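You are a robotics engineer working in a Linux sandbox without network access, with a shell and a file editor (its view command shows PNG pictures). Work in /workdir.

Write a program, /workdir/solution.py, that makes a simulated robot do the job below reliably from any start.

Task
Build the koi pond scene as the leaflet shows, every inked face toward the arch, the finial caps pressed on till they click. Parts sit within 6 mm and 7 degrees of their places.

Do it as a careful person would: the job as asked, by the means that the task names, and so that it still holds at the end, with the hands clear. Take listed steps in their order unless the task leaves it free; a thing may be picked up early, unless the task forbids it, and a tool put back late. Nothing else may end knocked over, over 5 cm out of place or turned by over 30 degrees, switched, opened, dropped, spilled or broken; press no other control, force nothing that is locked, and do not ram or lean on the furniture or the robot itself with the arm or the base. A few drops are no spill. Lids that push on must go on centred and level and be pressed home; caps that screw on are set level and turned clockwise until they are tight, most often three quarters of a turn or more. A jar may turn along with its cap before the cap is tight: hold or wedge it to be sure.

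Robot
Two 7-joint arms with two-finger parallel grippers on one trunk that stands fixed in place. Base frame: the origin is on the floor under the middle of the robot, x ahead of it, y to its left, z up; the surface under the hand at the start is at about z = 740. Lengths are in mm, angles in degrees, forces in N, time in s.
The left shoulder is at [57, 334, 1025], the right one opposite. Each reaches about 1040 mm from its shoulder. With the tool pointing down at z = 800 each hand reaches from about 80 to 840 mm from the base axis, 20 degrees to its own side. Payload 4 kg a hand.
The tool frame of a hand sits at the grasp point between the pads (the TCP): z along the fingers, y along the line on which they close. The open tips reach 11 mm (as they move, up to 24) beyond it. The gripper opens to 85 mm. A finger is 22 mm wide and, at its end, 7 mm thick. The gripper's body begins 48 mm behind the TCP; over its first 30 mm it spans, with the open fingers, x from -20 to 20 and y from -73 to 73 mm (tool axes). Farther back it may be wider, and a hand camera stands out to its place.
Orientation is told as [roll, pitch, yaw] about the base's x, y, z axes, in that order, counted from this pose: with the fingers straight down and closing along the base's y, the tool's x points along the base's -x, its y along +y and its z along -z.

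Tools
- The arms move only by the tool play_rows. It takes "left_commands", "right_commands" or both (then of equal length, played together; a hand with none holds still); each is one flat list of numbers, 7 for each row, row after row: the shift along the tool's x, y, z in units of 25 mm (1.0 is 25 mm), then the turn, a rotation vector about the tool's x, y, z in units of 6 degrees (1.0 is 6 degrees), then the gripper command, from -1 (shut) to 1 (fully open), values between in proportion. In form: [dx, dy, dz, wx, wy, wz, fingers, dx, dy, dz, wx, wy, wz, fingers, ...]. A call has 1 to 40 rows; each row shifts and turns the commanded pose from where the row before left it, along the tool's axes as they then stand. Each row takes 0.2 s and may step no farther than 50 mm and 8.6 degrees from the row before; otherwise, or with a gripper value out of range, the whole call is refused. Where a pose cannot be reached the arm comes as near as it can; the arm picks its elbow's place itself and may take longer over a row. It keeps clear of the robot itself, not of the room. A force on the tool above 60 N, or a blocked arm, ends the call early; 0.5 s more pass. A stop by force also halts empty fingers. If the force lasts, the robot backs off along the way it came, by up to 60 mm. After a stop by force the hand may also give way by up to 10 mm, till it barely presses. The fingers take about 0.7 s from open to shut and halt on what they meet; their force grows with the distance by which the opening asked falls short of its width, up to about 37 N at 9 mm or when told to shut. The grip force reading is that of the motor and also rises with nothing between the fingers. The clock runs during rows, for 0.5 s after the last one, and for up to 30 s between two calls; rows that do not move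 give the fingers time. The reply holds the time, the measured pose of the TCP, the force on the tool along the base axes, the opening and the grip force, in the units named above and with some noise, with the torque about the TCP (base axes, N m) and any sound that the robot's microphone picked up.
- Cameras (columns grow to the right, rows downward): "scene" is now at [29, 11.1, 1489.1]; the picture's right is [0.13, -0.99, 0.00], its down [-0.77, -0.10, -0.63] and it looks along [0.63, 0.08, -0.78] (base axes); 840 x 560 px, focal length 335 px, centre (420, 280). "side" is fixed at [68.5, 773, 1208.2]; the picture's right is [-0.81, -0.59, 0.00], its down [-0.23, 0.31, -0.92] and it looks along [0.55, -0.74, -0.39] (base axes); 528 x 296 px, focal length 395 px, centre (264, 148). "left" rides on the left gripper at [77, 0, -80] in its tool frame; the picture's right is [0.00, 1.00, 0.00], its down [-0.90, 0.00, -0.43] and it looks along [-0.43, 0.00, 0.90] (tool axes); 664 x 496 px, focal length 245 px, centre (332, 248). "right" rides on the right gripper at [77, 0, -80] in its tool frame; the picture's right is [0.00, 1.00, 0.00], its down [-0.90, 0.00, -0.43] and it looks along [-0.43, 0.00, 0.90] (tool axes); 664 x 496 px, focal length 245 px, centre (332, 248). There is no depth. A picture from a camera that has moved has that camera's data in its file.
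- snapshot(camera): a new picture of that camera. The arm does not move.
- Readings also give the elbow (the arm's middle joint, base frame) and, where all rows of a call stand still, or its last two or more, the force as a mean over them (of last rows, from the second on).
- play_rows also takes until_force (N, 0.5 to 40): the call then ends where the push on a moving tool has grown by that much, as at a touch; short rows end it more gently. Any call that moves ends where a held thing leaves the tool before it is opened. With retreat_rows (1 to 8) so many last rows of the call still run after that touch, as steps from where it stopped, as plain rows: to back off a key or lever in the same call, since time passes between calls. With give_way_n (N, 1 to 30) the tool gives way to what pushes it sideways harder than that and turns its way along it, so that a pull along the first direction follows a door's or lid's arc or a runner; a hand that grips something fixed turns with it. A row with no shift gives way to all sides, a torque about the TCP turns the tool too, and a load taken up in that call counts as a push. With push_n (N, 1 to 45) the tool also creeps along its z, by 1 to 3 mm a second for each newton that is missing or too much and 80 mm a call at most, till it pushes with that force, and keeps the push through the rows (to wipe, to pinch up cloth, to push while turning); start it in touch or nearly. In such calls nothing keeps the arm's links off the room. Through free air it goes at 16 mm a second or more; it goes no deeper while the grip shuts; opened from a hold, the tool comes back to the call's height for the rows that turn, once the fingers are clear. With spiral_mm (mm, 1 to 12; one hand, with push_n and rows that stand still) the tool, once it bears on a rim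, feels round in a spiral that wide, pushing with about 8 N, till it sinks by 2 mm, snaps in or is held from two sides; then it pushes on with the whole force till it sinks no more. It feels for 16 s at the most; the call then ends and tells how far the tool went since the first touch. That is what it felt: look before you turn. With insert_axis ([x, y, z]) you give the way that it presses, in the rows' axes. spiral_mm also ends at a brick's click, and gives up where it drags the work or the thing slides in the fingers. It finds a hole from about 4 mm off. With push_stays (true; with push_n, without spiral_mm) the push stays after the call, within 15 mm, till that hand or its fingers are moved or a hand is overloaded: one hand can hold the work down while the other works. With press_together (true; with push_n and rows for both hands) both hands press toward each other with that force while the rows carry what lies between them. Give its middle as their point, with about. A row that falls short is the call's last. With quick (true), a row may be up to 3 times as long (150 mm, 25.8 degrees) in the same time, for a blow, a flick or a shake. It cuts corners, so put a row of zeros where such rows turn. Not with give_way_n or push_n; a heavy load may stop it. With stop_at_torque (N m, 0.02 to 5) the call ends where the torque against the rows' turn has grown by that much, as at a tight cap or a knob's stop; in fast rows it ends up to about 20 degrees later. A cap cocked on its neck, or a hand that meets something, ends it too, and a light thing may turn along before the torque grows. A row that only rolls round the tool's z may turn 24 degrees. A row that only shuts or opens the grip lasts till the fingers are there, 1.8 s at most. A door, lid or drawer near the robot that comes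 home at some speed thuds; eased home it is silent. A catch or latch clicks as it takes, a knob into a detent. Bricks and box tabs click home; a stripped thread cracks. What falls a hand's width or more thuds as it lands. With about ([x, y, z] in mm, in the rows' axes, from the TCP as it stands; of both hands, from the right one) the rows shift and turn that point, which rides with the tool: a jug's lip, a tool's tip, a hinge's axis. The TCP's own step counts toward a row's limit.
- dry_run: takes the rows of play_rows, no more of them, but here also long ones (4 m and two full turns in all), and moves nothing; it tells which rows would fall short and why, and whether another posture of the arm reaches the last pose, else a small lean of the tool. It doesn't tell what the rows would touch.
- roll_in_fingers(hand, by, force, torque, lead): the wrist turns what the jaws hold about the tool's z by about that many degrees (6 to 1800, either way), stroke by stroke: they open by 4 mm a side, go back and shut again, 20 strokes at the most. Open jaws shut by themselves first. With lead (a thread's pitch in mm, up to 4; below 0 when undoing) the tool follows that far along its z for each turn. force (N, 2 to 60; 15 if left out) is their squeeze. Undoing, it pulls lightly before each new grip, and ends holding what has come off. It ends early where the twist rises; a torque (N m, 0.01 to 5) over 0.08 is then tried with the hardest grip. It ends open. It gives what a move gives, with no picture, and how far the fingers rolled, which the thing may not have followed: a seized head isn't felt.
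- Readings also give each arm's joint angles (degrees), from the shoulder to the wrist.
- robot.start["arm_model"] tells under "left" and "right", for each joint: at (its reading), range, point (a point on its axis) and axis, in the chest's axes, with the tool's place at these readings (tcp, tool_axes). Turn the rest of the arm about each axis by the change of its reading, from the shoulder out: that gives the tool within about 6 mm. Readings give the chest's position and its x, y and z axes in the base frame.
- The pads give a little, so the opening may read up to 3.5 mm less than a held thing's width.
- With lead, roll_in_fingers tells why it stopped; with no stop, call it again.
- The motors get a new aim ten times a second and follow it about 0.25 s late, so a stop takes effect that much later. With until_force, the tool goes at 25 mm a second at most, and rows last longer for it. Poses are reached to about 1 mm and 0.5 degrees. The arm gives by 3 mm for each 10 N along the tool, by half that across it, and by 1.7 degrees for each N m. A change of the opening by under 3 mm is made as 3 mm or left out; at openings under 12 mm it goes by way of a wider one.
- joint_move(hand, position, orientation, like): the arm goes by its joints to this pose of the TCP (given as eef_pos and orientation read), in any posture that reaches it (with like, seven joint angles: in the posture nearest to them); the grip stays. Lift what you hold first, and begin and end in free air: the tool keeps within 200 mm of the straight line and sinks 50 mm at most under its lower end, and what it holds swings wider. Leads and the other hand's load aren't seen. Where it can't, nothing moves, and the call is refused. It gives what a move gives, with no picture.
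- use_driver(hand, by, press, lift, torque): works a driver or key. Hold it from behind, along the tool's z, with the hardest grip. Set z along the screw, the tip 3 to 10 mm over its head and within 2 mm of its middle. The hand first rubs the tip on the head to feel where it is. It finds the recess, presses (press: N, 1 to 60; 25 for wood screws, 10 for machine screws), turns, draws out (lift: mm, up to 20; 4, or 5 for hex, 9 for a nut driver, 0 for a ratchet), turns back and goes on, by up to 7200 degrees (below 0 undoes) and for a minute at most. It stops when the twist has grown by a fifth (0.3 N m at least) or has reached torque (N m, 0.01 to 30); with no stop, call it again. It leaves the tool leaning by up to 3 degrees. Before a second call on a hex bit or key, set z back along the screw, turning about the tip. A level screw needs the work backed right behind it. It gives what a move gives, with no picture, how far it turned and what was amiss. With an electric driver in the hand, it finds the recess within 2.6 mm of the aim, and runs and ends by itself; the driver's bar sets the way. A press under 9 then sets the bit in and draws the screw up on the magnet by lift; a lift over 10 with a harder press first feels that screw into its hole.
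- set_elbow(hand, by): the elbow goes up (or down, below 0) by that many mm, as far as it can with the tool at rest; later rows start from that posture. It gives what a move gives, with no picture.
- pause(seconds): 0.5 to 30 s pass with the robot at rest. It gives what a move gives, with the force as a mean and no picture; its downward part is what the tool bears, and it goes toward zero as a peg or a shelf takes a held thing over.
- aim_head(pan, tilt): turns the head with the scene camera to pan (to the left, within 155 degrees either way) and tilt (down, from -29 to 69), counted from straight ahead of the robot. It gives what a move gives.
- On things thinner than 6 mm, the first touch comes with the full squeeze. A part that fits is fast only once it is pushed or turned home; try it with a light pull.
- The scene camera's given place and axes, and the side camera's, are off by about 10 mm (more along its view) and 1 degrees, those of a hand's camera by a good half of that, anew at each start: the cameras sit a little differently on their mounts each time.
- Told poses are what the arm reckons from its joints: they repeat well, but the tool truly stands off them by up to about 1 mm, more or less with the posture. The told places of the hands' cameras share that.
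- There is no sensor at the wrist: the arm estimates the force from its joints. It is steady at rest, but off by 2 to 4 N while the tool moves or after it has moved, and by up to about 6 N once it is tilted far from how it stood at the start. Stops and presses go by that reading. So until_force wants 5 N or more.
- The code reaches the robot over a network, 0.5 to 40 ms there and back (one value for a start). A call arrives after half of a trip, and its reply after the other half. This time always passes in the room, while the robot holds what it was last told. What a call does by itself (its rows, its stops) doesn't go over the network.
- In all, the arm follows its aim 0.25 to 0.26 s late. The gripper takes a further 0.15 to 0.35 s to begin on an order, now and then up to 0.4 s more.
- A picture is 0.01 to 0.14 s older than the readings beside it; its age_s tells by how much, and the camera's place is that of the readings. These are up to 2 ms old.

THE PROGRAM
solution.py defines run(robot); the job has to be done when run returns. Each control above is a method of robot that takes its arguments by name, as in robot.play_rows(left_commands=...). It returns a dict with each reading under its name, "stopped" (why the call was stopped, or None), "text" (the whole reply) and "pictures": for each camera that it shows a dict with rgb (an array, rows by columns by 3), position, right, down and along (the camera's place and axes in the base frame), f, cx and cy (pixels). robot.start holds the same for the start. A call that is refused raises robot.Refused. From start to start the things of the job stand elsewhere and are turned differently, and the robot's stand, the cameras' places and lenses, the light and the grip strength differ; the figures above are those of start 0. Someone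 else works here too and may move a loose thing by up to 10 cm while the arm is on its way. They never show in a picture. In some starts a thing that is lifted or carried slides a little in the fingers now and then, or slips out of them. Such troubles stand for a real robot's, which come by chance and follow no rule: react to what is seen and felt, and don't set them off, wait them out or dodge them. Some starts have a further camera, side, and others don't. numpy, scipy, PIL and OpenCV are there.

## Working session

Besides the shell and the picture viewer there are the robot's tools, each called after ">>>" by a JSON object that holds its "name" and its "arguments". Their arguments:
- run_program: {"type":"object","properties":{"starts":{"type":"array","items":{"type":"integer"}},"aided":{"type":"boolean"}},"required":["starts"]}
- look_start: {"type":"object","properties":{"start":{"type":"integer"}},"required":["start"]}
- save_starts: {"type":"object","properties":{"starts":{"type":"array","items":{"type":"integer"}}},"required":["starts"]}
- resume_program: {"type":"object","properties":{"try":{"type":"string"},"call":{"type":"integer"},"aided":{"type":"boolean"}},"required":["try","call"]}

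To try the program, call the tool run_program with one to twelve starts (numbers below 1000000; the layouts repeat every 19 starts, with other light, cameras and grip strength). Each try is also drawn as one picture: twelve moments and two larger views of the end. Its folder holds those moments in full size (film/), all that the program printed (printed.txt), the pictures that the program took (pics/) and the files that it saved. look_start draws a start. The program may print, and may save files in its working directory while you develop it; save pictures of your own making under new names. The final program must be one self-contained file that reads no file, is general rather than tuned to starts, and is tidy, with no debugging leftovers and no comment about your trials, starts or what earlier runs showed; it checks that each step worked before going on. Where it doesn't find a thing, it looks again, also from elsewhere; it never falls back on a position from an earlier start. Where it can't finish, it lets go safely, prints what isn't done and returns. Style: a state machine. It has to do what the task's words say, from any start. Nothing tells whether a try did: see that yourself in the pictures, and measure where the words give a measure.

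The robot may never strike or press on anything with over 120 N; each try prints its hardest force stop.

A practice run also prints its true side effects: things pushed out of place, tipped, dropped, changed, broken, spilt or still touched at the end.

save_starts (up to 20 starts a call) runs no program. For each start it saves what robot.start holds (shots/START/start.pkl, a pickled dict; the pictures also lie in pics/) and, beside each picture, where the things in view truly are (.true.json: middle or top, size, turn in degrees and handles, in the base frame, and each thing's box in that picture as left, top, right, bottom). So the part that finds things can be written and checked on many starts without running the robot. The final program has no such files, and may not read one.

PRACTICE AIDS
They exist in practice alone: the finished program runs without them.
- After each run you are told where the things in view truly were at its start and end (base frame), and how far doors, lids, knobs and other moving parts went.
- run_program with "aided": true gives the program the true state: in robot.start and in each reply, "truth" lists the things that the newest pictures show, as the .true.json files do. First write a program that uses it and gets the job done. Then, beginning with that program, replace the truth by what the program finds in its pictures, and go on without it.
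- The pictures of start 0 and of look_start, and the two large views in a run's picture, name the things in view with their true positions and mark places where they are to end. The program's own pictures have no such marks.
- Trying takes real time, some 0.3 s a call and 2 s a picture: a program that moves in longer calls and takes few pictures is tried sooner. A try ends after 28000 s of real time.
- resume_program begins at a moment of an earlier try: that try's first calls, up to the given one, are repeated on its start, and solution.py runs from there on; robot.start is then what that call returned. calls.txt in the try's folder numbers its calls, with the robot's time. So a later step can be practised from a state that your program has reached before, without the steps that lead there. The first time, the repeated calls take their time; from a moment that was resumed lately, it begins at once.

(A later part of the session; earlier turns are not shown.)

View /workdir/runs/030_start7/film.png

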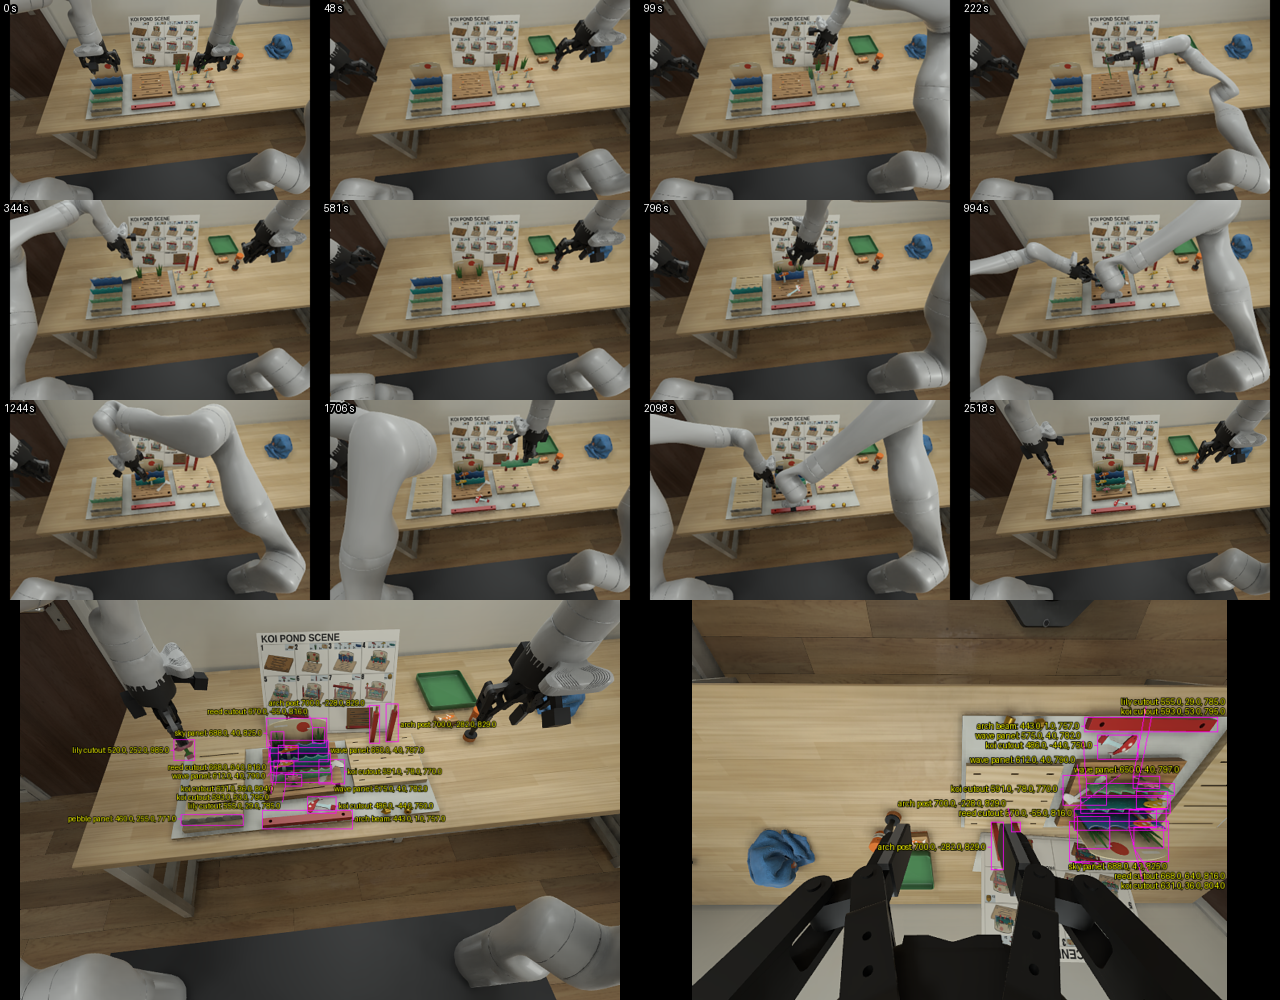

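```bash
cd /workdir/dev; cat ../runs/030_start7/notes.txt | grep -v "  look \|    match \|set_elbow\|no route\|  about\|CONSIDER\| PLAN\| PICK\|CHECK\|CARRY" | sed 's/ | ELBOW [a-z]*//g; s/ None \[\]//; s/ q \[.*//; s/the force on the tool changed by as much as was asked.*\] F/TOUCH F/; s/the commanded pose is now t[he ]*//; s/  */ /g' | cut -c1-150 | awk '$1>=684'
```

```text
 684 975.4 ALIGN teal wave [-0.34 -0.53 28.29 -0.25 0.3 -0.06] real 1031
 690 980.7 gauge slide [-0. 0.2 -0.47 0.07 0. -0. ] at [-0.49 -0.34 28.37 -0.09 0.26 -0.12]
 690 980.7 INSERT teal wave [-0.49 -0.34 28.37 -0.09 0.26 -0.12] real 1038
 692 984.5 play_rows left {'until_force': 6} F [-1.3, 3.5, 3.6] op 2.7 z 813.4
 694 985.5 gauge slide [-0. -2.66 6.5 -5.29 0. -0. ] at [ 0.31 -2.36 11.05 -6.26 -0.2 -0.08]
 695 987.2 ALIGN teal wave [-0.45 -3.17 24.05 -5.46 -0.25 -0.2 ] real 1051
 699 989.3 gauge slide [-0. -2.83 6.84 -5.3 0. -0. ] at [-0.11 -3.31 24.14 -5.47 -0.23 -0.13]
 699 989.3 INSERT teal wave [-0.11 -3.31 24.14 -5.47 -0.23 -0.13] real 1054
 701 992.1 play_rows left {'until_force': 6} stopped in row 5 (left hand): TOUCH F [0.0, 1.1, 2.9] op 3.1 z 825.4
 702 993.5 ALIGN teal wave [ 1.64 0.16 26.39 0.13 -0.01 0.06] real 1060
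 706 995.6 gauge slide [-0. -3.25 8.01 -6.22 0. -0. ] at [ 1.73 -0.45 27.32 -0.78 -0.01 0.06]
 706 995.6 INSERT teal wave [ 1.73 -0.45 27.32 -0.78 -0.01 0.06] real 1063
 708 999.4 play_rows left {'until_force': 6} F [0.5, 3.2, 5.0] op 2.7 z 814.4
 710 1000.4 gauge slide [ -0. -5.49 15.87 -11.8 0. -0. ] at [ 0.23 -2.37 10.82 -6.16 0.11 0.11]
 711 1002.0 REORIENT teal wave [-1.8 -3.21 24.79 -5.46 0.32 0. ] real 1075
 722 1015.6 FOLLOW False [612.58 3.76 768.34 0.76]
 727 1025.5 ALIGN teal wave [-1.51 -1.8 24.75 0.36 -0.14 -0.16] real 1107
 733 1031.4 gauge slide [ -0. -5.56 16.03 -11.8 0. -0. ] at [-1.25 -2.19 25.42 0.34 -0.21 -0.17]
 733 1031.4 INSERT teal wave [-1.25 -2.19 25.42 0.34 -0.21 -0.17] real 1115
 737 1036.3 play_rows left {'until_force': 6} F [-0.5, 2.1, 3.9] op 2.7 z 816.0
 739 1037.3 gauge slide [ -0. -6.84 23.65 -17.32 0. -0. ] at [ 0.07 -1.85 10.93 -6.07 0.09 -0.04]
 740 1039.0 ALIGN teal wave [-0.39 -2.29 25.02 -5.37 0.16 -0.1 ] real 1133
 744 1041.1 gauge slide [ -0. -7.05 24.16 -17.28 0. -0. ] at [-0.44 -2.56 25.14 -5.34 0.16 -0.06]
 744 1041.1 INSERT teal wave [-0.44 -2.56 25.14 -5.34 0.16 -0.06] real 1138
 748 1046.1 play_rows left {'until_force': 6} F [-1.4, 3.2, 3.8] op 2.7 z 817.0
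 750 1047.1 gauge slide [ -0. -8. 32.29 -22.79 0. -0. ] at [ 0.22 -4.53 11.01 -6.05 -0.17 0.28]
 751 1048.8 ALIGN teal wave [-0.35 -5.46 25.41 -5.35 -0.08 0.23] real 1154
 755 1050.9 gauge slide [ -0. -7.96 32.13 -22.81 0. -0. ] at [-0.29 -5.25 25.02 -5.36 -0.08 0.19]
 755 1050.9 INSERT teal wave [-0.29 -5.25 25.02 -5.36 -0.08 0.19] real 1158
 759 1055.2 play_rows left {'until_force': 6} stopped in row 6 (left hand): TOUCH F [-0.4, 0.0, 0.9] op 2.7 z 828.6
 760 1056.6 ALIGN teal wave [ 2.79 0.11 26.3 -0.26 0.1 -0.01] real 1168
 764 1058.7 gauge slide [ -0. -8.17 33.39 -23.52 0. -0. ] at [ 2.75 -0.5 27.27 -0.96 0.09 -0.04]
 764 1058.7 INSERT teal wave [ 2.75 -0.5 27.27 -0.96 0.09 -0.04] real 1172
 766 1061.7 play_rows left {'until_force': 6} stopped in row 6 (left hand): TOUCH F [-0.3, 2.1, 0.4] op 2.7 z 828.8
 767 1063.0 ALIGN teal wave [-2.4 -0.22 27.86 0.04 0.01 0.01] real 1179
 771 1065.1 gauge slide [ -0. -7.89 33.44 -23.42 0. -0. ] at [-2.7 -0.18 27.51 0.13 0.01 0.02]
 771 1065.1 INSERT teal wave [-2.7 -0.18 27.51 0.13 0.01 0.02] real 1183
 775 1070.1 play_rows left {'until_force': 6} F [-0.3, 3.0, 3.3] op 2.7 z 817.6
 777 1071.1 gauge slide [ 0. -7.81 41.38 -28.96 0. -0. ] at [ 0.52 -2.41 10.85 -6.01 0. 0.03]
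 778 1072.8 ALIGN teal wave [-0.29 -2.89 25.22 -5.41 0. 0.03] real 1200
 782 1074.9 gauge slide [ 0. -7.58 41.57 -28.91 0. -0. ] at [-0.11 -2.7 25.17 -5.37 0. 0.03]
 782 1074.9 INSERT teal wave [-0.11 -2.7 25.17 -5.37 0. 0.03] real 1205
 785 1079.2 play_rows left {'until_force': 6} F [-0.9, 2.3, 3.7] op 2.7 z 818.3
 787 1080.2 gauge slide [ 0. -6.72 49.1 -34.16 0. -0. ] at [ 0.98 -2.5 10.54 -5.82 0. 0.03]
 788 1081.8 RECOVER teal wave the teal wave does not go in [ 1.38 -2.59 25.33 -5.22 -0.18 0.01] real 1223
 794 1088.5 ALIGN teal wave [ 0.08 0.05 24.27 0.68 0.1 0.1 ] real 1237
 800 1093.6 gauge slide [ 0. -6.85 49.64 -34.18 0. -0. ] at [-0.02 -0.21 25.11 0.67 0.09 0.03]
 800 1093.6 INSERT teal wave [-0.02 -0.21 25.11 0.67 0.09 0.03] real 1248
 803 1097.1 play_rows left {'until_force': 6} stopped in row 6 (left hand): TOUCH F [-0.7, 0.6, 1.3] op 2.7 z 829.9
 804 1098.4 ALIGN teal wave [-1.07 -0.77 27.17 -0.13 -0.38 -0. ] real 1259
 808 1100.5 gauge slide [ 0. -6.76 49.49 -34.06 0. -0. ] at [-1.32 -0.62 26.63 -0.02 -0.28 0.07]
 808 1100.5 INSERT teal wave [-1.32 -0.62 26.63 -0.02 -0.28 0.07] real 1264
 810 1103.4 play_rows left {'until_force': 6} stopped in row 5 (left hand): TOUCH F [0.5, 1.4, 0.5] op 2.7 z 829.9
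 811 1104.7 ALIGN teal wave [-0.06 1.74 27.28 0.08 0.09 0.03] real 1275
 815 1106.9 gauge slide [ 0. -6.63 49.48 -34.1 0. -0. ] at [-0.18 1.71 27.03 0.04 0.19 -0.03]
 815 1106.9 INSERT teal wave [-0.18 1.71 27.03 0.04 0.19 -0.03] real 1281
 818 1111.1 play_rows left {'until_force': 6} F [-0.2, 2.6, 3.5] op 2.7 z 817.6
 820 1112.1 gauge slide [ 0. -4.81 57.83 -39.95 0. -0. ] at [ 0.27 -5.26 10.29 -6.41 0.18 0.08]
 821 1113.8 REORIENT teal wave [-0.07 -5.24 25.58 -5.81 0.09 0.01] real 1301
 832 1127.8 FOLLOW False [612.8 3.72 768.31 0.8 ]
 837 1137.2 ALIGN teal wave [-0.02 0.57 25.57 0.6 -0.4 -0.22] real 1346
 843 1143.2 gauge slide [ 0. -4.77 57.83 -39.77 0. -0. ] at [ 0.59 0.4 26.11 0.66 -0.4 -0.25]
 843 1143.2 INSERT teal wave [ 0.59 0.4 26.11 0.66 -0.4 -0.25] real 1358
 848 1148.1 play_rows left {'until_force': 6} stopped in row 5 (left hand): TOUCH F [-0.1, 1.6, 1.2] op 2.7 z 830.0
 849 1149.4 ALIGN teal wave [ 2.97 0.2 27.2 -0.24 0.19 -0.2 ] real 1371
 853 1151.6 gauge slide [ 0. -4.79 57.86 -39.79 0. -0. ] at [ 2.94 0.3 27.22 -0.26 0.19 -0.17]
 853 1151.6 INSERT teal wave [ 2.94 0.3 27.22 -0.26 0.19 -0.17] real 1376
 855 1154.5 play_rows left {'until_force': 6} stopped in row 6 (left hand): TOUCH F [-0.1, 0.9, 0.6] op 2.7 z 830.2
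 856 1155.8 ALIGN teal wave [-2.97 -0.26 27.68 0.04 0.09 0.26] real 1386
 860 1158.0 gauge slide [ 0. -4.52 57.84 -39.81 0. -0. ] at [-3.14 -0.36 27.28 0.02 0.08 0.23]
 860 1158.0 INSERT teal wave [-3.14 -0.36 27.28 0.02 0.08 0.23] real 1391
 863 1162.3 play_rows left {'until_force': 6} F [0.6, 0.7, 2.1] op 2.7 z 818.2
 865 1163.3 gauge slide [ 0. -4.64 57.91 -39.92 0. -0. ] at [ 0.18 -0.29 2.39 -0.4 -0.12 0.18]
 865 1163.3 RELEASE teal wave [ 0.18 -0.29 2.39 -0.4 -0.12 0.18] real 1405
 866 1164.7 grip left 12.2 11.9 0.1
 869 1167.0 LOCATE yellow koi real 1413
 873 1170.3 plan right usual w 3.0 off 0 tips [ 0. 0. 48.] z [-0. 0.21 -0.98] part [ 9.19 -253.72 -3. 0. 0. -0.76]
 877 1177.0 play_rows right {'until_force': 12} F [-0.8, 0.5, 3.2] op 20.4 z 836.8
 878 1178.5 grip right 0 2.7 25.0
 887 1197.5 DROPPED yellow koi [-19. -6. 35.] op 0.0
 887 1197.5 RECOVER yellow koi the yellow koi slipped out real 1471
 887 1197.5 LOCATE yellow koi real 1471
 904 1213.8 seek yellow koi 4 0.74 [-19.3 -5.71 13.69 0.13 -0.17 0.23] low 20.2 real 1502
 904 1213.8 plan right usual w 3.0 off 0 tips [ 0. 0. 48.] z [-0. 0.21 -0.98] part [-19.3 -5.71 13.69 0.13 -0.17 0.23]
 908 1249.4 play_rows right {'until_force': 12} F [0.8, 1.6, 4.5] op 20.1 z 852.5
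 909 1250.7 grip right 0 2.7 24.3
 914 1255.5 ALIGN yellow koi [ 0.1 0.01 27.15 0.15 0.29 0.17] real 1581
 921 1264.0 gauge slide [-0. 0.47 0.27 -0.17 0. 0. ] at [ 0.02 -0.1 27.37 -0.02 0.28 0.16]
 921 1264.0 INSERT yellow koi [ 0.02 -0.1 27.37 -0.02 0.28 0.16] real 1600
 927 1270.3 play_rows right {'until_force': 6} F [1.0, 0.4, 3.1] op 2.7 z 839.8
 929 1271.3 gauge slide [ 0. 0.57 0.26 -0.2 0. 0. ] at [ 0.13 0.6 0.95 -0.15 -0.01 -0.2 ]
 929 1271.3 RELEASE yellow koi [ 0.13 0.6 0.95 -0.15 -0.01 -0.2 ] real 1617
 930 1272.8 grip right 12.2 11.9 0.0
 933 1275.3 LOCATE red koi real 1624
 940 1286.5 plan right usual w 3.0 off 0 tips [ 0. 0. 48.] z [ 0. 0.07 -1. ] part [ -66.96 -337.61 -3. 0. 0. -0.96]
 944 1292.5 play_rows right {'until_force': 12} F [-1.1, -0.4, 2.2] op 20.4 z 837.1
 945 1294.0 grip right 0 2.7 24.6
 951 1305.0 DROPPED red koi [ -44. -194. 34.] op 0.0
 951 1305.0 RECOVER red koi the red koi slipped out real 1675
 951 1305.0 LOCATE red koi real 1675
 968 1322.9 seek red koi 4 0.78 [-162.42 -178.59 -18.57 5.81 90.2 -5.83] low -0.5 real 1711
 968 1322.9 plan right edges w 27.4 off 0 tips [-0.98 -8.71 22.55] z [ 0. -0. -1.] part [-162.44 -178.62 -18.5 5.77 89.87 -5.77]
 974 1344.5 play_rows right {'until_force': 6} stopped in row 10 (right hand): TOUCH F [-0.4, 0.9, 5.1] op 45.2 z 770.1
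 976 1347.3 grip right 0 0.0 18.9
 977 1349.0 grip right 44.41424825219999 44.9 0.0
 978 1350.3 RECOVER red koi the fingers missed the red koi real 1748
 978 1350.3 LOCATE red koi real 1748
 998 1368.9 seek red koi 4 0.72 [-160.48 -190.15 -18.67 -3.08 90.36 3.03] low -0.6 real 1783
 998 1368.9 plan right edges w 27.4 off 0 tips [-0.98 -8.71 22.55] z [ 0. 0. -1.] part [-160.71 -190.18 -18.5 -3.1 89.96 3.1 ]
1004 1391.7 play_rows right {'until_force': 6} stopped in row 11 (right hand): TOUCH F [0.2, -0.4, 3.5] op 44.9 z 770.2
1006 1393.9 grip right 0 26.9 28.8
1007 1396.3 PRESENT red koi real 1810
1011 1406.5 play_rows right {} stopped in row 7 (right hand): the held thing left the tool; [] F [-1.3, -1.4, 1.0] op 0.0 z 856.4
1011 1406.5 RECOVER red koi the red koi slipped out real 1825
1011 1406.5 REORIENT red koi real 1825
1016 1413.5 FOLLOW False [612.93 3.76 768.42 0.81]
1016 1413.5 LOCATE red koi real 1831
1032 1427.0 seek red koi 4 0.79 [-122.02 -80.25 -13.04 -63.53 51.28 32.3 ] low -0.2 real 1856
1032 1427.0 MAKE_WAY red koi real 1860
1032 1427.0 LOCATE beam real 1860
1040 1450.0 seek beam 2 0.87 [-144.61 -1.31 -21.13 0. 0. -0.58] low -1.1 real 1873
1040 1450.0 plan right usual w 22.0 off 0 tips [0. 0. 6.26] z [ 0. -0.34 -0.94] part [-144.61 -1.31 -21.13 0. 0. 179.42]
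1048 1463.9 unrolled right
1054 1472.4 play_rows right {'until_force': 12} F [-0.5, 0.0, 2.1] op 36.4 z 776.0
1055 1473.9 grip right 0 22.1 28.8
1056 1475.2 SET_DOWN beam real 1891
1064 1488.8 unrolled right
1067 1495.5 play_rows right {'until_force': 6} stopped in row 11 (right hand): TOUCH F [-1.8, 0.3, 3.7] op 22.1 z 775.9
1068 1496.8 grip right 31.6 32.0 0.1
1069 1498.1 LOCATE green wave real 1916
1073 1501.1 plan left usual w 3.0 off 0 tips [ 0. 0. 21.] z [ 0. -0.03 -1. ] part [-89.36 252.78 -3. 0. 0. -0.72]
1077 1506.7 play_rows left {'until_force': 12} F [0.2, 1.3, -0.3] op 20.1 z 810.4
1078 1508.0 grip left 0 2.7 24.7
1087 1524.2 DROPPED green wave [-59. 56. 34.] op 0.0
1087 1524.2 RECOVER green wave the green wave slipped out real 1944
1087 1524.2 LOCATE green wave real 1944
1106 1543.5 seek green wave 4 0.73 [-54.55 63.67 3.79 -1.03 90.08 -0.19] low 21.1 real 1966
1106 1543.5 plan left edges w 50.0 off 0 tips [ -1.76 -49.77 11.5 ] z [-0. 0. -1.] part [ -53.77 63.59 1.5 -127.07 -0.46 -127.07]
1113 1572.4 unrolled left
1116 1578.2 grip left 67.0 66.6 0.1
1120 1583.6 play_rows left {'until_force': 6} stopped in row 11 (left hand): TOUCH F [-1.8, 0.8, 1.0] op 67.3 z 785.8
1122 1586.1 grip left 0 50.3 28.3
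1123 1587.8 PRESENT green wave real 2013
1144 1608.6 unrolled right
1152 1616.8 seek green wave 2 0.80 [-52.9 -2.79 142.36 -27.72 -41.69 79.83] low 102.9 real 2048
1152 1616.8 gauge slide [ 2.88 0.36 -0.06 -1.91 -0.53 179.87] at [-13.59 -1.69 140.94 43.49 -26.67 -88.73]
1152 1616.8 PRESENT green wave real 2048
1164 1635.0 seek green wave 2 0.81 [-59.67 1.22 137.6 9.08 9.4 -90.51] low 143.8 real 2071
1164 1635.0 gauge slide [ 2.95 0.26 -1.17 -4.71 -0.36 179.93] at [-21.67 1.22 137.6 9.08 9.4 -90.51]
1164 1635.0 HAND_OVER green wave real 2071
1167 1644.8 grip right 23.00000000000004 22.8 0.0
1168 1648.0 play_rows right {'until_force': 8} F [-0.6, -0.8, 2.5] op 22.8 z 945.7
1169 1649.5 grip right 0 3.7 24.6
1170 1650.8 grip left 62.3 62.9 0.0
1177 1667.1 ALIGN green wave [ 2.78 -1.15 29.27 0.14 -0.22 0.01] real 2102
1185 1676.9 gauge slide [ 0. -1.79 -0.66 -0.23 -0. -0. ] at [ 2.62 -3.15 28.45 -0.1 -0.11 -0.1 ]
1185 1676.9 INSERT green wave [ 2.62 -3.15 28.45 -0.1 -0.11 -0.1 ] real 2113
1189 1680.8 play_rows right {'until_force': 6} stopped in row 4 (right hand): TOUCH F [-0.9, -0.4, 4.0] op 2.7 z 824.8
1190 1682.0 ALIGN green wave [ 0.53 -0.41 27.26 -0.09 -0.12 -0. ] real 2120
1194 1684.2 gauge slide [ 0. -1.78 -0.6 -0.25 -0. 0. ] at [ 0.56 -0.56 26.71 -0.13 -0.12 -0.09]
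1194 1684.2 INSERT green wave [ 0.56 -0.56 26.71 -0.13 -0.12 -0.09] real 2123
1196 1686.9 play_rows right {'until_force': 6} stopped in row 4 (right hand): TOUCH F [-1.1, -2.8, 3.1] op 2.7 z 824.6
1197 1688.0 ALIGN green wave [ 1.12 -0.27 27.11 -0.13 -0.12 0.01] real 2128
1201 1690.2 gauge slide [ 0. -1.62 -0.56 -0.25 -0. 0. ] at [ 0.95 -0.03 27.11 -0.13 -0.12 0.02]
1201 1690.2 INSERT green wave [ 0.95 -0.03 27.11 -0.13 -0.12 0.02] real 2131
1203 1692.9 play_rows right {'until_force': 6} stopped in row 4 (right hand): TOUCH F [-0.6, 0.4, 5.1] op 2.7 z 824.9
1204 1694.0 REORIENT green wave [-1.29 0.38 28.17 0.27 0.08 0.02] real 2136
1212 1702.9 FOLLOW False [612.84 3.76 768.34 0.8 ]
1218 1715.4 ALIGN green wave [-0.27 0.26 27.66 0.19 0.08 0. ] real 2160
1225 1723.8 gauge slide [ 0. -1.75 -0.94 -0.32 -0. 0. ] at [-0.07 -0.16 28.13 0.12 0.09 0. ]
1225 1723.8 INSERT green wave [-0.07 -0.16 28.13 0.12 0.09 0. ] real 2170
1227 1726.4 play_rows right {'until_force': 6} stopped in row 4 (right hand): TOUCH F [-0.7, -0.1, 4.5] op 2.7 z 824.5
1228 1727.5 ALIGN green wave [ 0.06 1.5 27.55 -0.08 0.09 0. ] real 2174
1232 1729.6 gauge slide [ 0. -2.24 0.56 -1.34 -0. 0. ] at [ 0.12 1.03 28.94 -1.09 0.09 -0.01]
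1232 1729.6 INSERT green wave [ 0.12 1.03 28.94 -1.09 0.09 -0.01] real 2178
1234 1733.1 play_rows right {'until_force': 6} stopped in row 4 (right hand): TOUCH F [0.7, -0.8, 2.4] op 2.7 z 824.7
1235 1734.2 ALIGN green wave [ 0.44 -1.56 27.39 -0.19 -0.11 -0.11] real 2186
1239 1736.4 gauge slide [ 0. -2.22 -1.03 -1.04 -0. -0. ] at [ 0.17 -1.22 25.66 0.2 -0.01 -0.11]
1239 1736.4 INSERT green wave [ 0.17 -1.22 25.66 0.2 -0.01 -0.11] real 2189
1243 1740.3 play_rows right {'until_force': 6} stopped in row 4 (right hand): TOUCH F [0.1, 0.1, 3.2] op 2.7 z 824.6
1244 1741.4 ALIGN green wave [ 2.97 0.33 28.06 0.2 -0.11 -0.11] real 2196
1248 1743.6 gauge slide [ 0. -2.33 0.13 -2.33 -0. -0. ] at [ 2.99 -0.05 28.78 -1.1 -0.01 -0.13]
1248 1743.6 INSERT green wave [ 2.99 -0.05 28.78 -1.1 -0.01 -0.13] real 2200
1253 1748.6 play_rows right {'until_force': 6} stopped in row 4 (right hand): TOUCH F [-0.2, 0.6, 3.3] op 2.7 z 824.0
1254 1749.7 ALIGN green wave [-3.52 1.52 27.88 -0.1 0.08 0.28] real 2211
1258 1751.9 gauge slide [ 0. -2.78 -0.44 -1.85 -0. -0. ] at [-3.46 1.1 27.39 0.37 0.09 0.3 ]
1258 1751.9 INSERT green wave [-3.46 1.1 27.39 0.37 0.09 0.3 ] real 2215
1261 1755.3 play_rows right {'until_force': 6} stopped in row 4 (right hand): TOUCH F [-0.7, -0.1, 2.1] op 2.7 z 824.1
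1262 1756.4 ALIGN green wave [-0.64 0.22 27.28 -0.13 -0.31 -0.12] real 2223
1266 1758.6 gauge slide [ 0. -2.96 -1.48 -2.92 -0. -0. ] at [-0.73 0.16 26.19 -1.3 -0.31 -0.1 ]
1266 1758.6 INSERT green wave [-0.73 0.16 26.19 -1.3 -0.31 -0.1 ] real 2227
1268 1761.4 play_rows right {'until_force': 6} stopped in row 5 (right hand): TOUCH F [-1.7, 0.9, 2.1] op 2.7 z 824.4
1269 1762.5 RECOVER green wave the green wave does not go in [ 1.27 -0.04 27.47 -0.1 0.09 -0.09] real 2233
1276 1770.5 ALIGN green wave [ 0.27 -0.02 27.37 -0.1 0.09 -0.09] real 2242
1283 1779.6 gauge slide [ 0. -2.52 0.36 -1.41 -0. -0. ] at [ 0.23 0.42 29.21 1.41 0.09 -0.1 ]
1283 1779.6 INSERT green wave [ 0.23 0.42 29.21 1.41 0.09 -0.1 ] real 2252
1285 1782.3 play_rows right {'until_force': 6} stopped in row 4 (right hand): TOUCH F [-0.8, -0.9, 2.1] op 2.7 z 824.1
1286 1783.4 ALIGN green wave [-1.21 0.28 27.08 0.11 -0. 0.2 ] real 2256
1290 1785.6 gauge slide [ 0. -3.13 -1.32 -2.96 -0. -0. ] at [-1.21 -0.41 25.2 -1.44 -0.01 0.21]
1290 1785.6 INSERT green wave [-1.21 -0.41 25.2 -1.44 -0.01 0.21] real 2259
1292 1788.2 play_rows right {'until_force': 6} stopped in row 5 (right hand): TOUCH F [-0.8, 0.9, 3.3] op 2.7 z 824.2
1293 1789.3 ALIGN green wave [ 0.14 1.55 27.58 0.26 -0.21 0.2 ] real 2265
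1297 1791.5 gauge slide [ 0. -2.82 -1.52 -3.12 -0. 0. ] at [ 0.03 1.79 27.19 0.09 -0.21 0.19]
1297 1791.5 INSERT green wave [ 0.03 1.79 27.19 0.09 -0.21 0.19] real 2268
1299 1794.2 play_rows right {'until_force': 6} stopped in row 4 (right hand): TOUCH F [-1.5, -0.9, 1.8] op 2.7 z 824.6
1300 1795.3 REORIENT green wave [-0.09 -1.08 27.85 -0.01 0.19 -0.29] real 2273
1308 1805.3 FOLLOW False [612.91 3.7 768.32 0.81]
1314 1816.5 ALIGN green wave [-0.64 0.24 26.36 0.02 0.08 0.2 ] real 2297
1321 1825.2 gauge slide [ 0. -3.3 -1.83 -3.14 -0. 0. ] at [-0.32 -0.24 26.43 -0.01 0.08 0.22]
1321 1825.2 INSERT green wave [-0.32 -0.24 26.43 -0.01 0.08 0.22] real 2306
1327 1830.7 play_rows right {'until_force': 6} stopped in row 4 (right hand): TOUCH F [-1.1, 1.6, 2.1] op 2.7 z 824.4
1328 1831.8 ALIGN green wave [ 3.15 0.05 27.79 -0.11 -0.42 -0.3 ] real 2316
1332 1834.0 gauge slide [ 0. -3.43 -1.57 -3.06 -0. 0. ] at [ 2.92 -0.34 27.19 -0.04 -0.43 -0.32]
1332 1834.0 INSERT green wave [ 2.92 -0.34 27.19 -0.04 -0.43 -0.32] real 2319
1335 1837.4 play_rows right {'until_force': 6} stopped in row 4 (right hand): TOUCH F [-1.8, -0.4, 2.4] op 2.7 z 824.2
1336 1838.5 ALIGN green wave [-2.75 -0.27 27.69 -0.04 0.37 0.22] real 2324
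1340 1840.7 gauge slide [ 0. -3.12 -1.28 -2.71 -0. 0. ] at [-3.03 0.08 27.88 0.31 0.47 0.24]
1340 1840.7 INSERT green wave [-3.03 0.08 27.88 0.31 0.47 0.24] real 2327
1342 1843.4 play_rows right {'until_force': 6} stopped in row 5 (right hand): TOUCH F [-0.9, -1.2, 3.2] op 2.7 z 824.3
1343 1844.5 ALIGN green wave [ 0.2 0.25 27.38 0.31 -0.13 0.21] real 2333
1347 1846.7 gauge slide [ 0. -3.16 -1.64 -3.14 -0. 0. ] at [-0.01 -0.05 26.71 -0.22 -0.13 0.21]
1347 1846.7 INSERT green wave [-0.01 -0.05 26.71 -0.22 -0.13 0.21] real 2336
1349 1849.6 play_rows right {'until_force': 6} stopped in row 6 (right hand): TOUCH F [-1.0, 0.0, 1.0] op 2.7 z 824.0
1350 1850.7 ALIGN green wave [ 1.4 0.07 27.99 -0.02 -0.23 -0.4 ] real 2341
1354 1852.8 gauge slide [ 0. -3.27 -1.83 -3.45 -0. 0. ] at [ 1.74 -0.35 27.7 -0.33 -0.23 -0.45]
1354 1852.8 INSERT green wave [ 1.74 -0.35 27.7 -0.33 -0.23 -0.45] real 2344
1356 1855.6 play_rows right {'until_force': 6} stopped in row 5 (right hand): TOUCH F [-2.7, -1.0, 3.3] op 2.7 z 824.2
1357 1856.7 ALIGN green wave [-1.01 0.55 27.94 -0.23 0.27 0.08] real 2349
1361 1858.8 gauge slide [ 0. -3.41 -1.62 -3.45 -0. 0. ] at [-1.59 0.19 27.42 -0.33 0.27 0.12]
1361 1858.8 INSERT green wave [-1.59 0.19 27.42 -0.33 0.27 0.12] real 2352
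1363 1861.5 play_rows right {'until_force': 6} stopped in row 4 (right hand): TOUCH F [-0.7, -0.8, 4.3] op 2.7 z 824.3
1364 1862.6 RECOVER green wave the green wave does not go in [ 0.25 1.81 27.63 0.17 -0.23 0.19] real 2357
1364 1862.6 REORIENT green wave [ 0.25 1.81 27.63 0.17 -0.23 0.19] real 2357
1372 1872.0 FOLLOW False [612.85 3.64 768.32 0.77]
1372 1872.0 PRESENT green wave [ -59.7 -229.24 218.85 0.16 -0.13 0.11] real 2367
1396 1902.0 joint_move left {} F [-1.5, 2.1, -0.7] op 84.7 z 1088.7
1401 1909.6 seek green wave 2 0.82 [-58.95 7.38 142.04 50.09 -1.13 -1.44] low 96.8 real 2411
1401 1909.6 gauge slide [ 0.55 -3.94 -1.9 -3.53 -1.01 -0.04] at [-20.95 7.38 142.04 50.09 -1.13 -1.44]
1401 1909.6 HAND_OVER green wave [-20.95 7.38 142.04 50.09 -1.13 -1.44] real 2411
1405 1916.8 grip left 23.00000000000004 23.1 0.1
1406 1919.7 play_rows left {'until_force': 8} F [-0.4, 0.8, -0.6] op 23.1 z 1006.1
1407 1921.2 grip left 0 3.1 24.2
1408 1922.7 grip right 14.7 15.0 0.0
1414 1932.0 ALIGN green wave [ 0.35 -0.56 28.02 -0.06 -0.14 0.11] real 2431
1421 1938.7 gauge slide [ 0. 0.23 -0.97 -0.04 0. -0. ] at [ 0.3 -0.27 27.49 -0.12 -0.13 0. ]
1421 1938.7 INSERT green wave [ 0.3 -0.27 27.49 -0.12 -0.13 0. ] real 2438
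1426 1944.4 play_rows left {'until_force': 6} F [-0.2, 2.9, 2.2] op 2.7 z 796.3
1428 1945.4 gauge slide [ 0. -1.33 11.34 -4.98 0. 0. ] at [-0.17 -2.78 13.67 -5.36 -0.19 0.08]
1429 1946.9 ALIGN green wave [-0.68 -3.4 26.72 -5.06 -0.19 0.08] real 2453
1433 1949.0 gauge slide [ 0. -2.31 9.38 -6.86 0. -0. ] at [-0.57 -4.39 24.27 -6.95 -0.12 -0.04]
1433 1949.0 INSERT green wave [-0.57 -4.39 24.27 -6.95 -0.12 -0.04] real 2457
1439 1954.8 play_rows left {'until_force': 6} stopped in row 5 (left hand): TOUCH F [0.1, 1.6, 1.7] op 2.7 z 811.2
1440 1956.1 ALIGN green wave [ 2.56 0.34 26.05 0.15 -0.09 0.18] real 2469
1444 1958.2 gauge slide [ 0. -2.57 10.82 -7.99 0. -0. ] at [ 2.61 -0.12 27.16 -0.97 -0.1 0.13]
1444 1958.2 INSERT green wave [ 2.61 -0.12 27.16 -0.97 -0.1 0.13] real 2472
1446 1961.2 play_rows left {'until_force': 6} stopped in row 6 (left hand): TOUCH F [-0.1, 1.6, 2.2] op 2.7 z 811.3
1447 1962.5 REORIENT green wave [-2.97 -0.43 27.08 0.03 0.15 -0.29] real 2478
1456 1973.0 FOLLOW False [612.97 3.59 768.31 0.82]
1461 1981.0 ALIGN green wave [ 0.6 -0.67 26.1 0.35 -0.18 0.06] real 2498
1467 1986.0 gauge slide [ 0. -2.73 12.41 -9.11 0. -0. ] at [ 0.81 -1.65 28.11 -0.77 -0.17 0.04]
1467 1986.0 INSERT green wave [ 0.81 -1.65 28.11 -0.77 -0.17 0.04] real 2505
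1472 1991.5 play_rows left {'until_force': 6} F [-0.2, 2.3, 1.3] op 2.7 z 800.3
1474 1992.5 gauge slide [ 0. -2.48 24.18 -13.4 0. 0. ] at [-0.01 -1.37 13.78 -4.66 0.08 0.03]
1475 1994.0 ALIGN green wave [-0.04 -0.97 26.93 -4.36 0.01 0.1 ] real 2517
1479 1996.1 gauge slide [ 0. -3.49 22.43 -15.35 0. 0. ] at [-0.21 -1.66 24.62 -6.3 0.08 0.02]
1479 1996.1 INSERT green wave [-0.21 -1.66 24.62 -6.3 0.08 0.02] real 2521
1484 2001.1 play_rows left {'until_force': 6} stopped in row 5 (left hand): TOUCH F [-1.3, 2.6, 1.5] op 2.7 z 814.0
1485 2002.4 ALIGN green wave [ 1.41 0.33 26.59 0.1 -0.2 0.11] real 2531
1489 2004.5 gauge slide [ 0. -3.64 23.72 -16.36 0. -0. ] at [ 1.61 -0.23 27.87 -1.01 -0.13 0.15]
1489 2004.5 INSERT green wave [ 1.61 -0.23 27.87 -1.01 -0.13 0.15] real 2535
1495 2010.1 play_rows left {'until_force': 6} stopped in row 5 (left hand): TOUCH F [-0.3, 1.2, 1.1] op 2.7 z 814.2
1496 2011.4 ALIGN green wave [-1.7 -0.6 27.18 -0.11 0.15 -0.33] real 2546
1500 2013.5 gauge slide [ 0. -3.59 25.68 -17.46 0. -0. ] at [-1.59 -1.09 28.75 -1.21 0.16 -0.35]
1500 2013.5 INSERT green wave [-1.59 -1.09 28.75 -1.21 0.16 -0.35] real 2549
1504 2018.5 play_rows left {'until_force': 6} F [-0.1, 2.4, 0.6] op 2.7 z 802.5
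1506 2019.5 gauge slide [ 0. -1.8 37.12 -22.04 0. -0. ] at [ 0.41 -0.31 13.27 -4.69 0.08 0.13]
1507 2021.0 ALIGN green wave [-0.1 -1.03 26.81 -4.49 0.08 0.13] real 2562
1511 2023.1 gauge slide [ 0. -2.77 35.21 -23.84 0. -0. ] at [-0.09 -1.48 24.58 -6.28 0.08 0.15]
1511 2023.1 INSERT green wave [-0.09 -1.48 24.58 -6.28 0.08 0.15] real 2565
1517 2029.5 play_rows left {'until_force': 6} F [-1.0, 1.0, 2.4] op 2.7 z 803.6
1519 2030.5 gauge slide [ 0. -0.18 46.27 -28.45 0. -0. ] at [ 0.36 -3.17 12.54 -4.99 -0.15 0.13]
1520 2032.0 ALIGN green wave [-0.45 -3.54 26.8 -4.69 -0.15 0.13] real 2580
1524 2034.1 gauge slide [ 0. -1.22 45.02 -30.46 0. -0. ] at [-0.44 -4.08 25.16 -6.72 -0.15 0.13]
1524 2034.1 INSERT green wave [-0.44 -4.08 25.16 -6.72 -0.15 0.13] real 2583
1527 2037.8 play_rows left {'until_force': 6} stopped in row 5 (left hand): TOUCH F [-0.6, 0.7, -0.4] op 2.7 z 818.4
1528 2039.2 RECOVER green wave the green wave does not go in [ 2.96 -0.1 26.63 0.28 -0.07 0.07] real 2590
1532 2041.8 ALIGN green wave [ 0.12 -0.06 25.93 0.28 0.02 0.02] real 2593
1536 2043.9 gauge slide [ 0. -0.81 47.09 -31.86 0. -0. ] at [ 0.29 -0.66 28.73 -1.13 0. 0.02]
1536 2043.9 INSERT green wave [ 0.29 -0.66 28.73 -1.13 0. 0.02] real 2596
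1538 2046.8 play_rows left {'until_force': 6} stopped in row 6 (left hand): TOUCH F [-0.5, 1.9, 0.0] op 2.7 z 818.5
1539 2048.1 ALIGN green wave [-2.36 0.21 26.91 -0.13 -0.08 0.07] real 2601
1543 2050.2 gauge slide [ 0. -0.33 48.62 -32.94 0. -0. ] at [-2.7 -0.36 28.29 -1.21 -0.08 -0.04]
1543 2050.2 INSERT green wave [-2.7 -0.36 28.29 -1.21 -0.08 -0.04] real 2604
1545 2053.9 play_rows left {'until_force': 6} F [-0.4, 1.5, 1.5] op 2.7 z 806.8
1547 2054.9 gauge slide [ 0. 4.51 59.2 -37.07 0. -0. ] at [-0.03 -1.37 13.43 -4.54 0.18 0.03]
1548 2056.4 ALIGN green wave [-0.23 -1.54 26.81 -4.24 0.18 0.03] real 2617
1552 2058.5 gauge slide [ 0. 2.41 57.61 -39.03 0. -0. ] at [-0.21 -2.12 24.24 -6.18 0.18 0.04]
1552 2058.5 INSERT green wave [-0.21 -2.12 24.24 -6.18 0.18 0.04] real 2620
1554 2062.7 play_rows left {'until_force': 6} F [-3.8, 1.0, 2.6] op 2.7 z 807.9
1556 2063.7 gauge slide [ 0. 8.35 67.6 -43.31 0. 0. ] at [ 1.02 -1.35 12.27 -4.27 0. -0.07]
1557 2065.2 REORIENT green wave [ 1.76 -0.67 27.23 -4.07 -0.18 -0.1 ] real 2632
1566 2077.6 FOLLOW False [612.85 3.64 768.31 0.83]
1571 2086.5 ALIGN green wave [ 0.93 -0.24 27.36 -0.06 -0.19 0.12] real 2653
1577 2091.6 gauge slide [ 0. 6.79 66.18 -45.29 0. -0. ] at [ 1.17 -0.39 25.15 -2.04 -0.19 0.1 ]
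1577 2091.6 INSERT green wave [ 1.17 -0.39 25.15 -2.04 -0.19 0.1 ] real 2660
1580 2095.9 play_rows left {'until_force': 6} F [1.5, 2.0, 0.9] op 3.1 z 809.3
1582 2096.9 gauge slide [ 0. 13.93 74.83 -49.73 0. 0. ] at [-0.65 -0.94 12.17 -4.48 0.01 -0.25]
1583 2098.4 ALIGN green wave [-1.11 -0.49 27.7 -4.38 0.11 -0.38] real 2677
1587 2100.5 gauge slide [ 0. 11.93 74.74 -51.61 0. 0. ] at [-0.69 -1.52 25.84 -6.27 0.12 -0.54]
1587 2100.5 INSERT green wave [-0.69 -1.52 25.84 -6.27 0.12 -0.54] real 2682
1589 2104.3 play_rows left {'until_force': 6} F [0.8, 0.4, 0.5] op 2.7 z 810.6
1591 2105.3 gauge slide [ 0. 12.28 75.03 -52.33 0. 0. ] at [-0.25 0.61 2.2 -0.99 -0.11 0. ]
1591 2105.3 RELEASE green wave [-0.25 0.61 2.2 -0.99 -0.11 0. ] real 2692
1592 2106.9 grip left 12.6 12.9 0.1
1595 2109.9 LOCATE left lily real 2697
1599 2112.9 plan right usual w 3.0 off 0 tips [ 0. 0. 27.] z [ 0. 0.64 -0.77] part [ -65.72 -252.39 -3. 0. 0. -0.98]
1603 2119.9 play_rows right {'until_force': 12} F [-2.4, 0.6, 5.1] op 20.1 z 810.1
1604 2121.2 grip right 0 3.1 24.9
1613 2138.1 DROPPED left lily [-111. -29. 35.] op 0.0
1613 2138.1 RECOVER left lily the left lily slipped out real 2730
1613 2138.1 LOCATE left lily real 2730
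1630 2154.5 seek lily 4 0.67 [-122.92 -25.95 -10.73 -5.83 62.36 -2.06] low 1.1 real 2752
1630 2154.5 plan left edges w 44.0 off 0 tips [ 0.79 -0. 25.06] z [ 0.43 0. -0.9 ] part [-122.52 -25.95 -12.09 -3.12 64.32 1.73]
1637 2183.7 unrolled left
1640 2188.8 grip left 61.0 61.5 0.1
1644 2194.1 play_rows left {'until_force': 6} stopped in row 11 (left hand): TOUCH F [-0.3, -0.4, -1.7] op 61.5 z 784.4
1646 2196.6 grip left 0 44.5 28.9
1647 2198.3 PRESENT left lily real 2793
1667 2216.7 unrolled right
1675 2225.1 seek lily 2 0.52 [-58.36 5.26 121.81 11.38 8.27 -89.58] low 128.2 real 2824
1675 2225.1 gauge slide [ -4.07 0.51 -12.13 1.74 2.08 1.35] at [ -1.36 -20.74 121.81 11.38 8.27 -89.58]
1675 2225.1 HAND_OVER left lily real 2824
1678 2233.4 grip right 23.00000000000001 23.1 0.1
1679 2236.5 play_rows right {'until_force': 8} F [0.2, 2.3, 2.9] op 23.1 z 947.9
1680 2238.1 grip right 0 3.1 24.7
1681 2239.4 grip left 56.5 57.1 0.1
1688 2255.7 joint_move left {} F [-0.2, 0.7, -1.8] op 57.1 z 1088.0
1691 2259.9 ALIGN left lily [ 2.01 0.2 29.21 0.14 -0.42 -0.42] real 2861
1698 2267.0 gauge slide [ 0. -1.15 -1.95 -0.48 -0. 0. ] at [ 2.18 -1.12 27.76 -0.33 -0.42 -0.45]
1698 2267.0 INSERT left lily [ 2.18 -1.12 27.76 -0.33 -0.42 -0.45] real 2870
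1701 2271.3 play_rows right {'until_force': 6} F [-1.0, 0.5, 3.5] op 2.7 z 829.0
1703 2272.3 gauge slide [ 0. -0.42 -2.15 0.3 -0. 0. ] at [-0.31 0.7 1.37 1.05 -0.02 0.05]
1703 2272.3 RELEASE left lily [-0.31 0.7 1.37 1.05 -0.02 0.05] real 2877
1704 2273.8 grip right 12.6 12.9 0.1
1707 2276.1 LOCATE right lily real 2882
1715 2287.4 plan right usual w 3.0 off 0 tips [ 0. 0. 27.] z [-0. 0.07 -1. ] part [ -64.62 -172.18 -3. 0. 0. -1. ]
1719 2293.2 play_rows right {'until_force': 12} F [-1.5, -0.7, 3.8] op 20.4 z 815.4
1720 2294.5 grip right 0 2.7 24.9
1725 2301.8 DROPPED right lily [-59. -55. 36.] op 0.0
1725 2301.8 RECOVER right lily the right lily slipped out real 2912
1725 2301.8 LOCATE right lily real 2912
1744 2321.8 seek lily 4 0.66 [ -83.69 -56.61 7.41 36.03 -102.81 -7.9 ] low 7.4 real 2940
1744 2321.8 plan right edges w 59.3 off 0 tips [-3.64 1.47 16.15] z [ 0.18 0.48 -0.86] part [ -83.69 -56.61 7.41 36.03 -102.81 -7.9 ]
1751 2356.7 unrolled right
1757 2366.0 play_rows right {'until_force': 6} F [-1.6, -2.9, 7.5] op 77.5 z 782.2
1759 2368.7 grip right 0 52.7 28.7
1760 2369.7 play_rows right {} stopped in row 4 (right hand): the held thing left the tool; [] F [-0.6, 0.8, 2.0] op 36.0 z 794.6
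1761 2371.2 RECOVER right lily the right lily slipped out real 2982
1761 2371.2 LOCATE right lily real 2982
1796 2411.6 joint_move right {} F [-0.2, 0.0, 2.7] op 85.3 z 1088.3
1800 2416.3 seek lily 4 0.65 [ -94.98 -47.51 1.94 8.29 -111.11 13.73] low 4.4 real 3021
1800 2416.3 plan right edges w 44.0 off 0 tips [-0.79 -0. 25.06] z [ 0.44 0.01 -0.9 ] part [ -94.78 -47.52 1.25 8.37 -115.36 13.54]
1806 2442.7 play_rows right {'until_force': 6} stopped in row 11 (right hand): TOUCH F [-2.8, -2.8, 5.7] op 61.2 z 776.3
1808 2445.4 grip right 0 44.5 28.3
1809 2447.1 PRESENT right lily real 3047
1829 2466.4 unrolled left
1837 2474.1 seek lily 2 0.54 [-59.1 -1.02 133.75 -1.84 -4.01 -90.17] low 140.1 real 3080
1837 2474.1 gauge slide [1.69 0.67 0.51 1.24 6.35 0.59] at [ -2.1 24.98 133.75 -1.84 -4.01 -90.17]
1837 2474.1 HAND_OVER right lily real 3080
1841 2483.8 grip left 23.00000000000001 23.5 0.1
1842 2487.7 play_rows left {'until_force': 8} F [-0.9, 0.9, -1.3] op 23.5 z 961.4
1843 2489.0 grip left 0 3.1 25.2
1844 2490.3 grip right 56.5 56.8 0.0
1853 2515.2 joint_move left {} F [-1.7, 0.7, -1.1] op 2.7 z 1028.0
1854 2515.2 BUDGET
```

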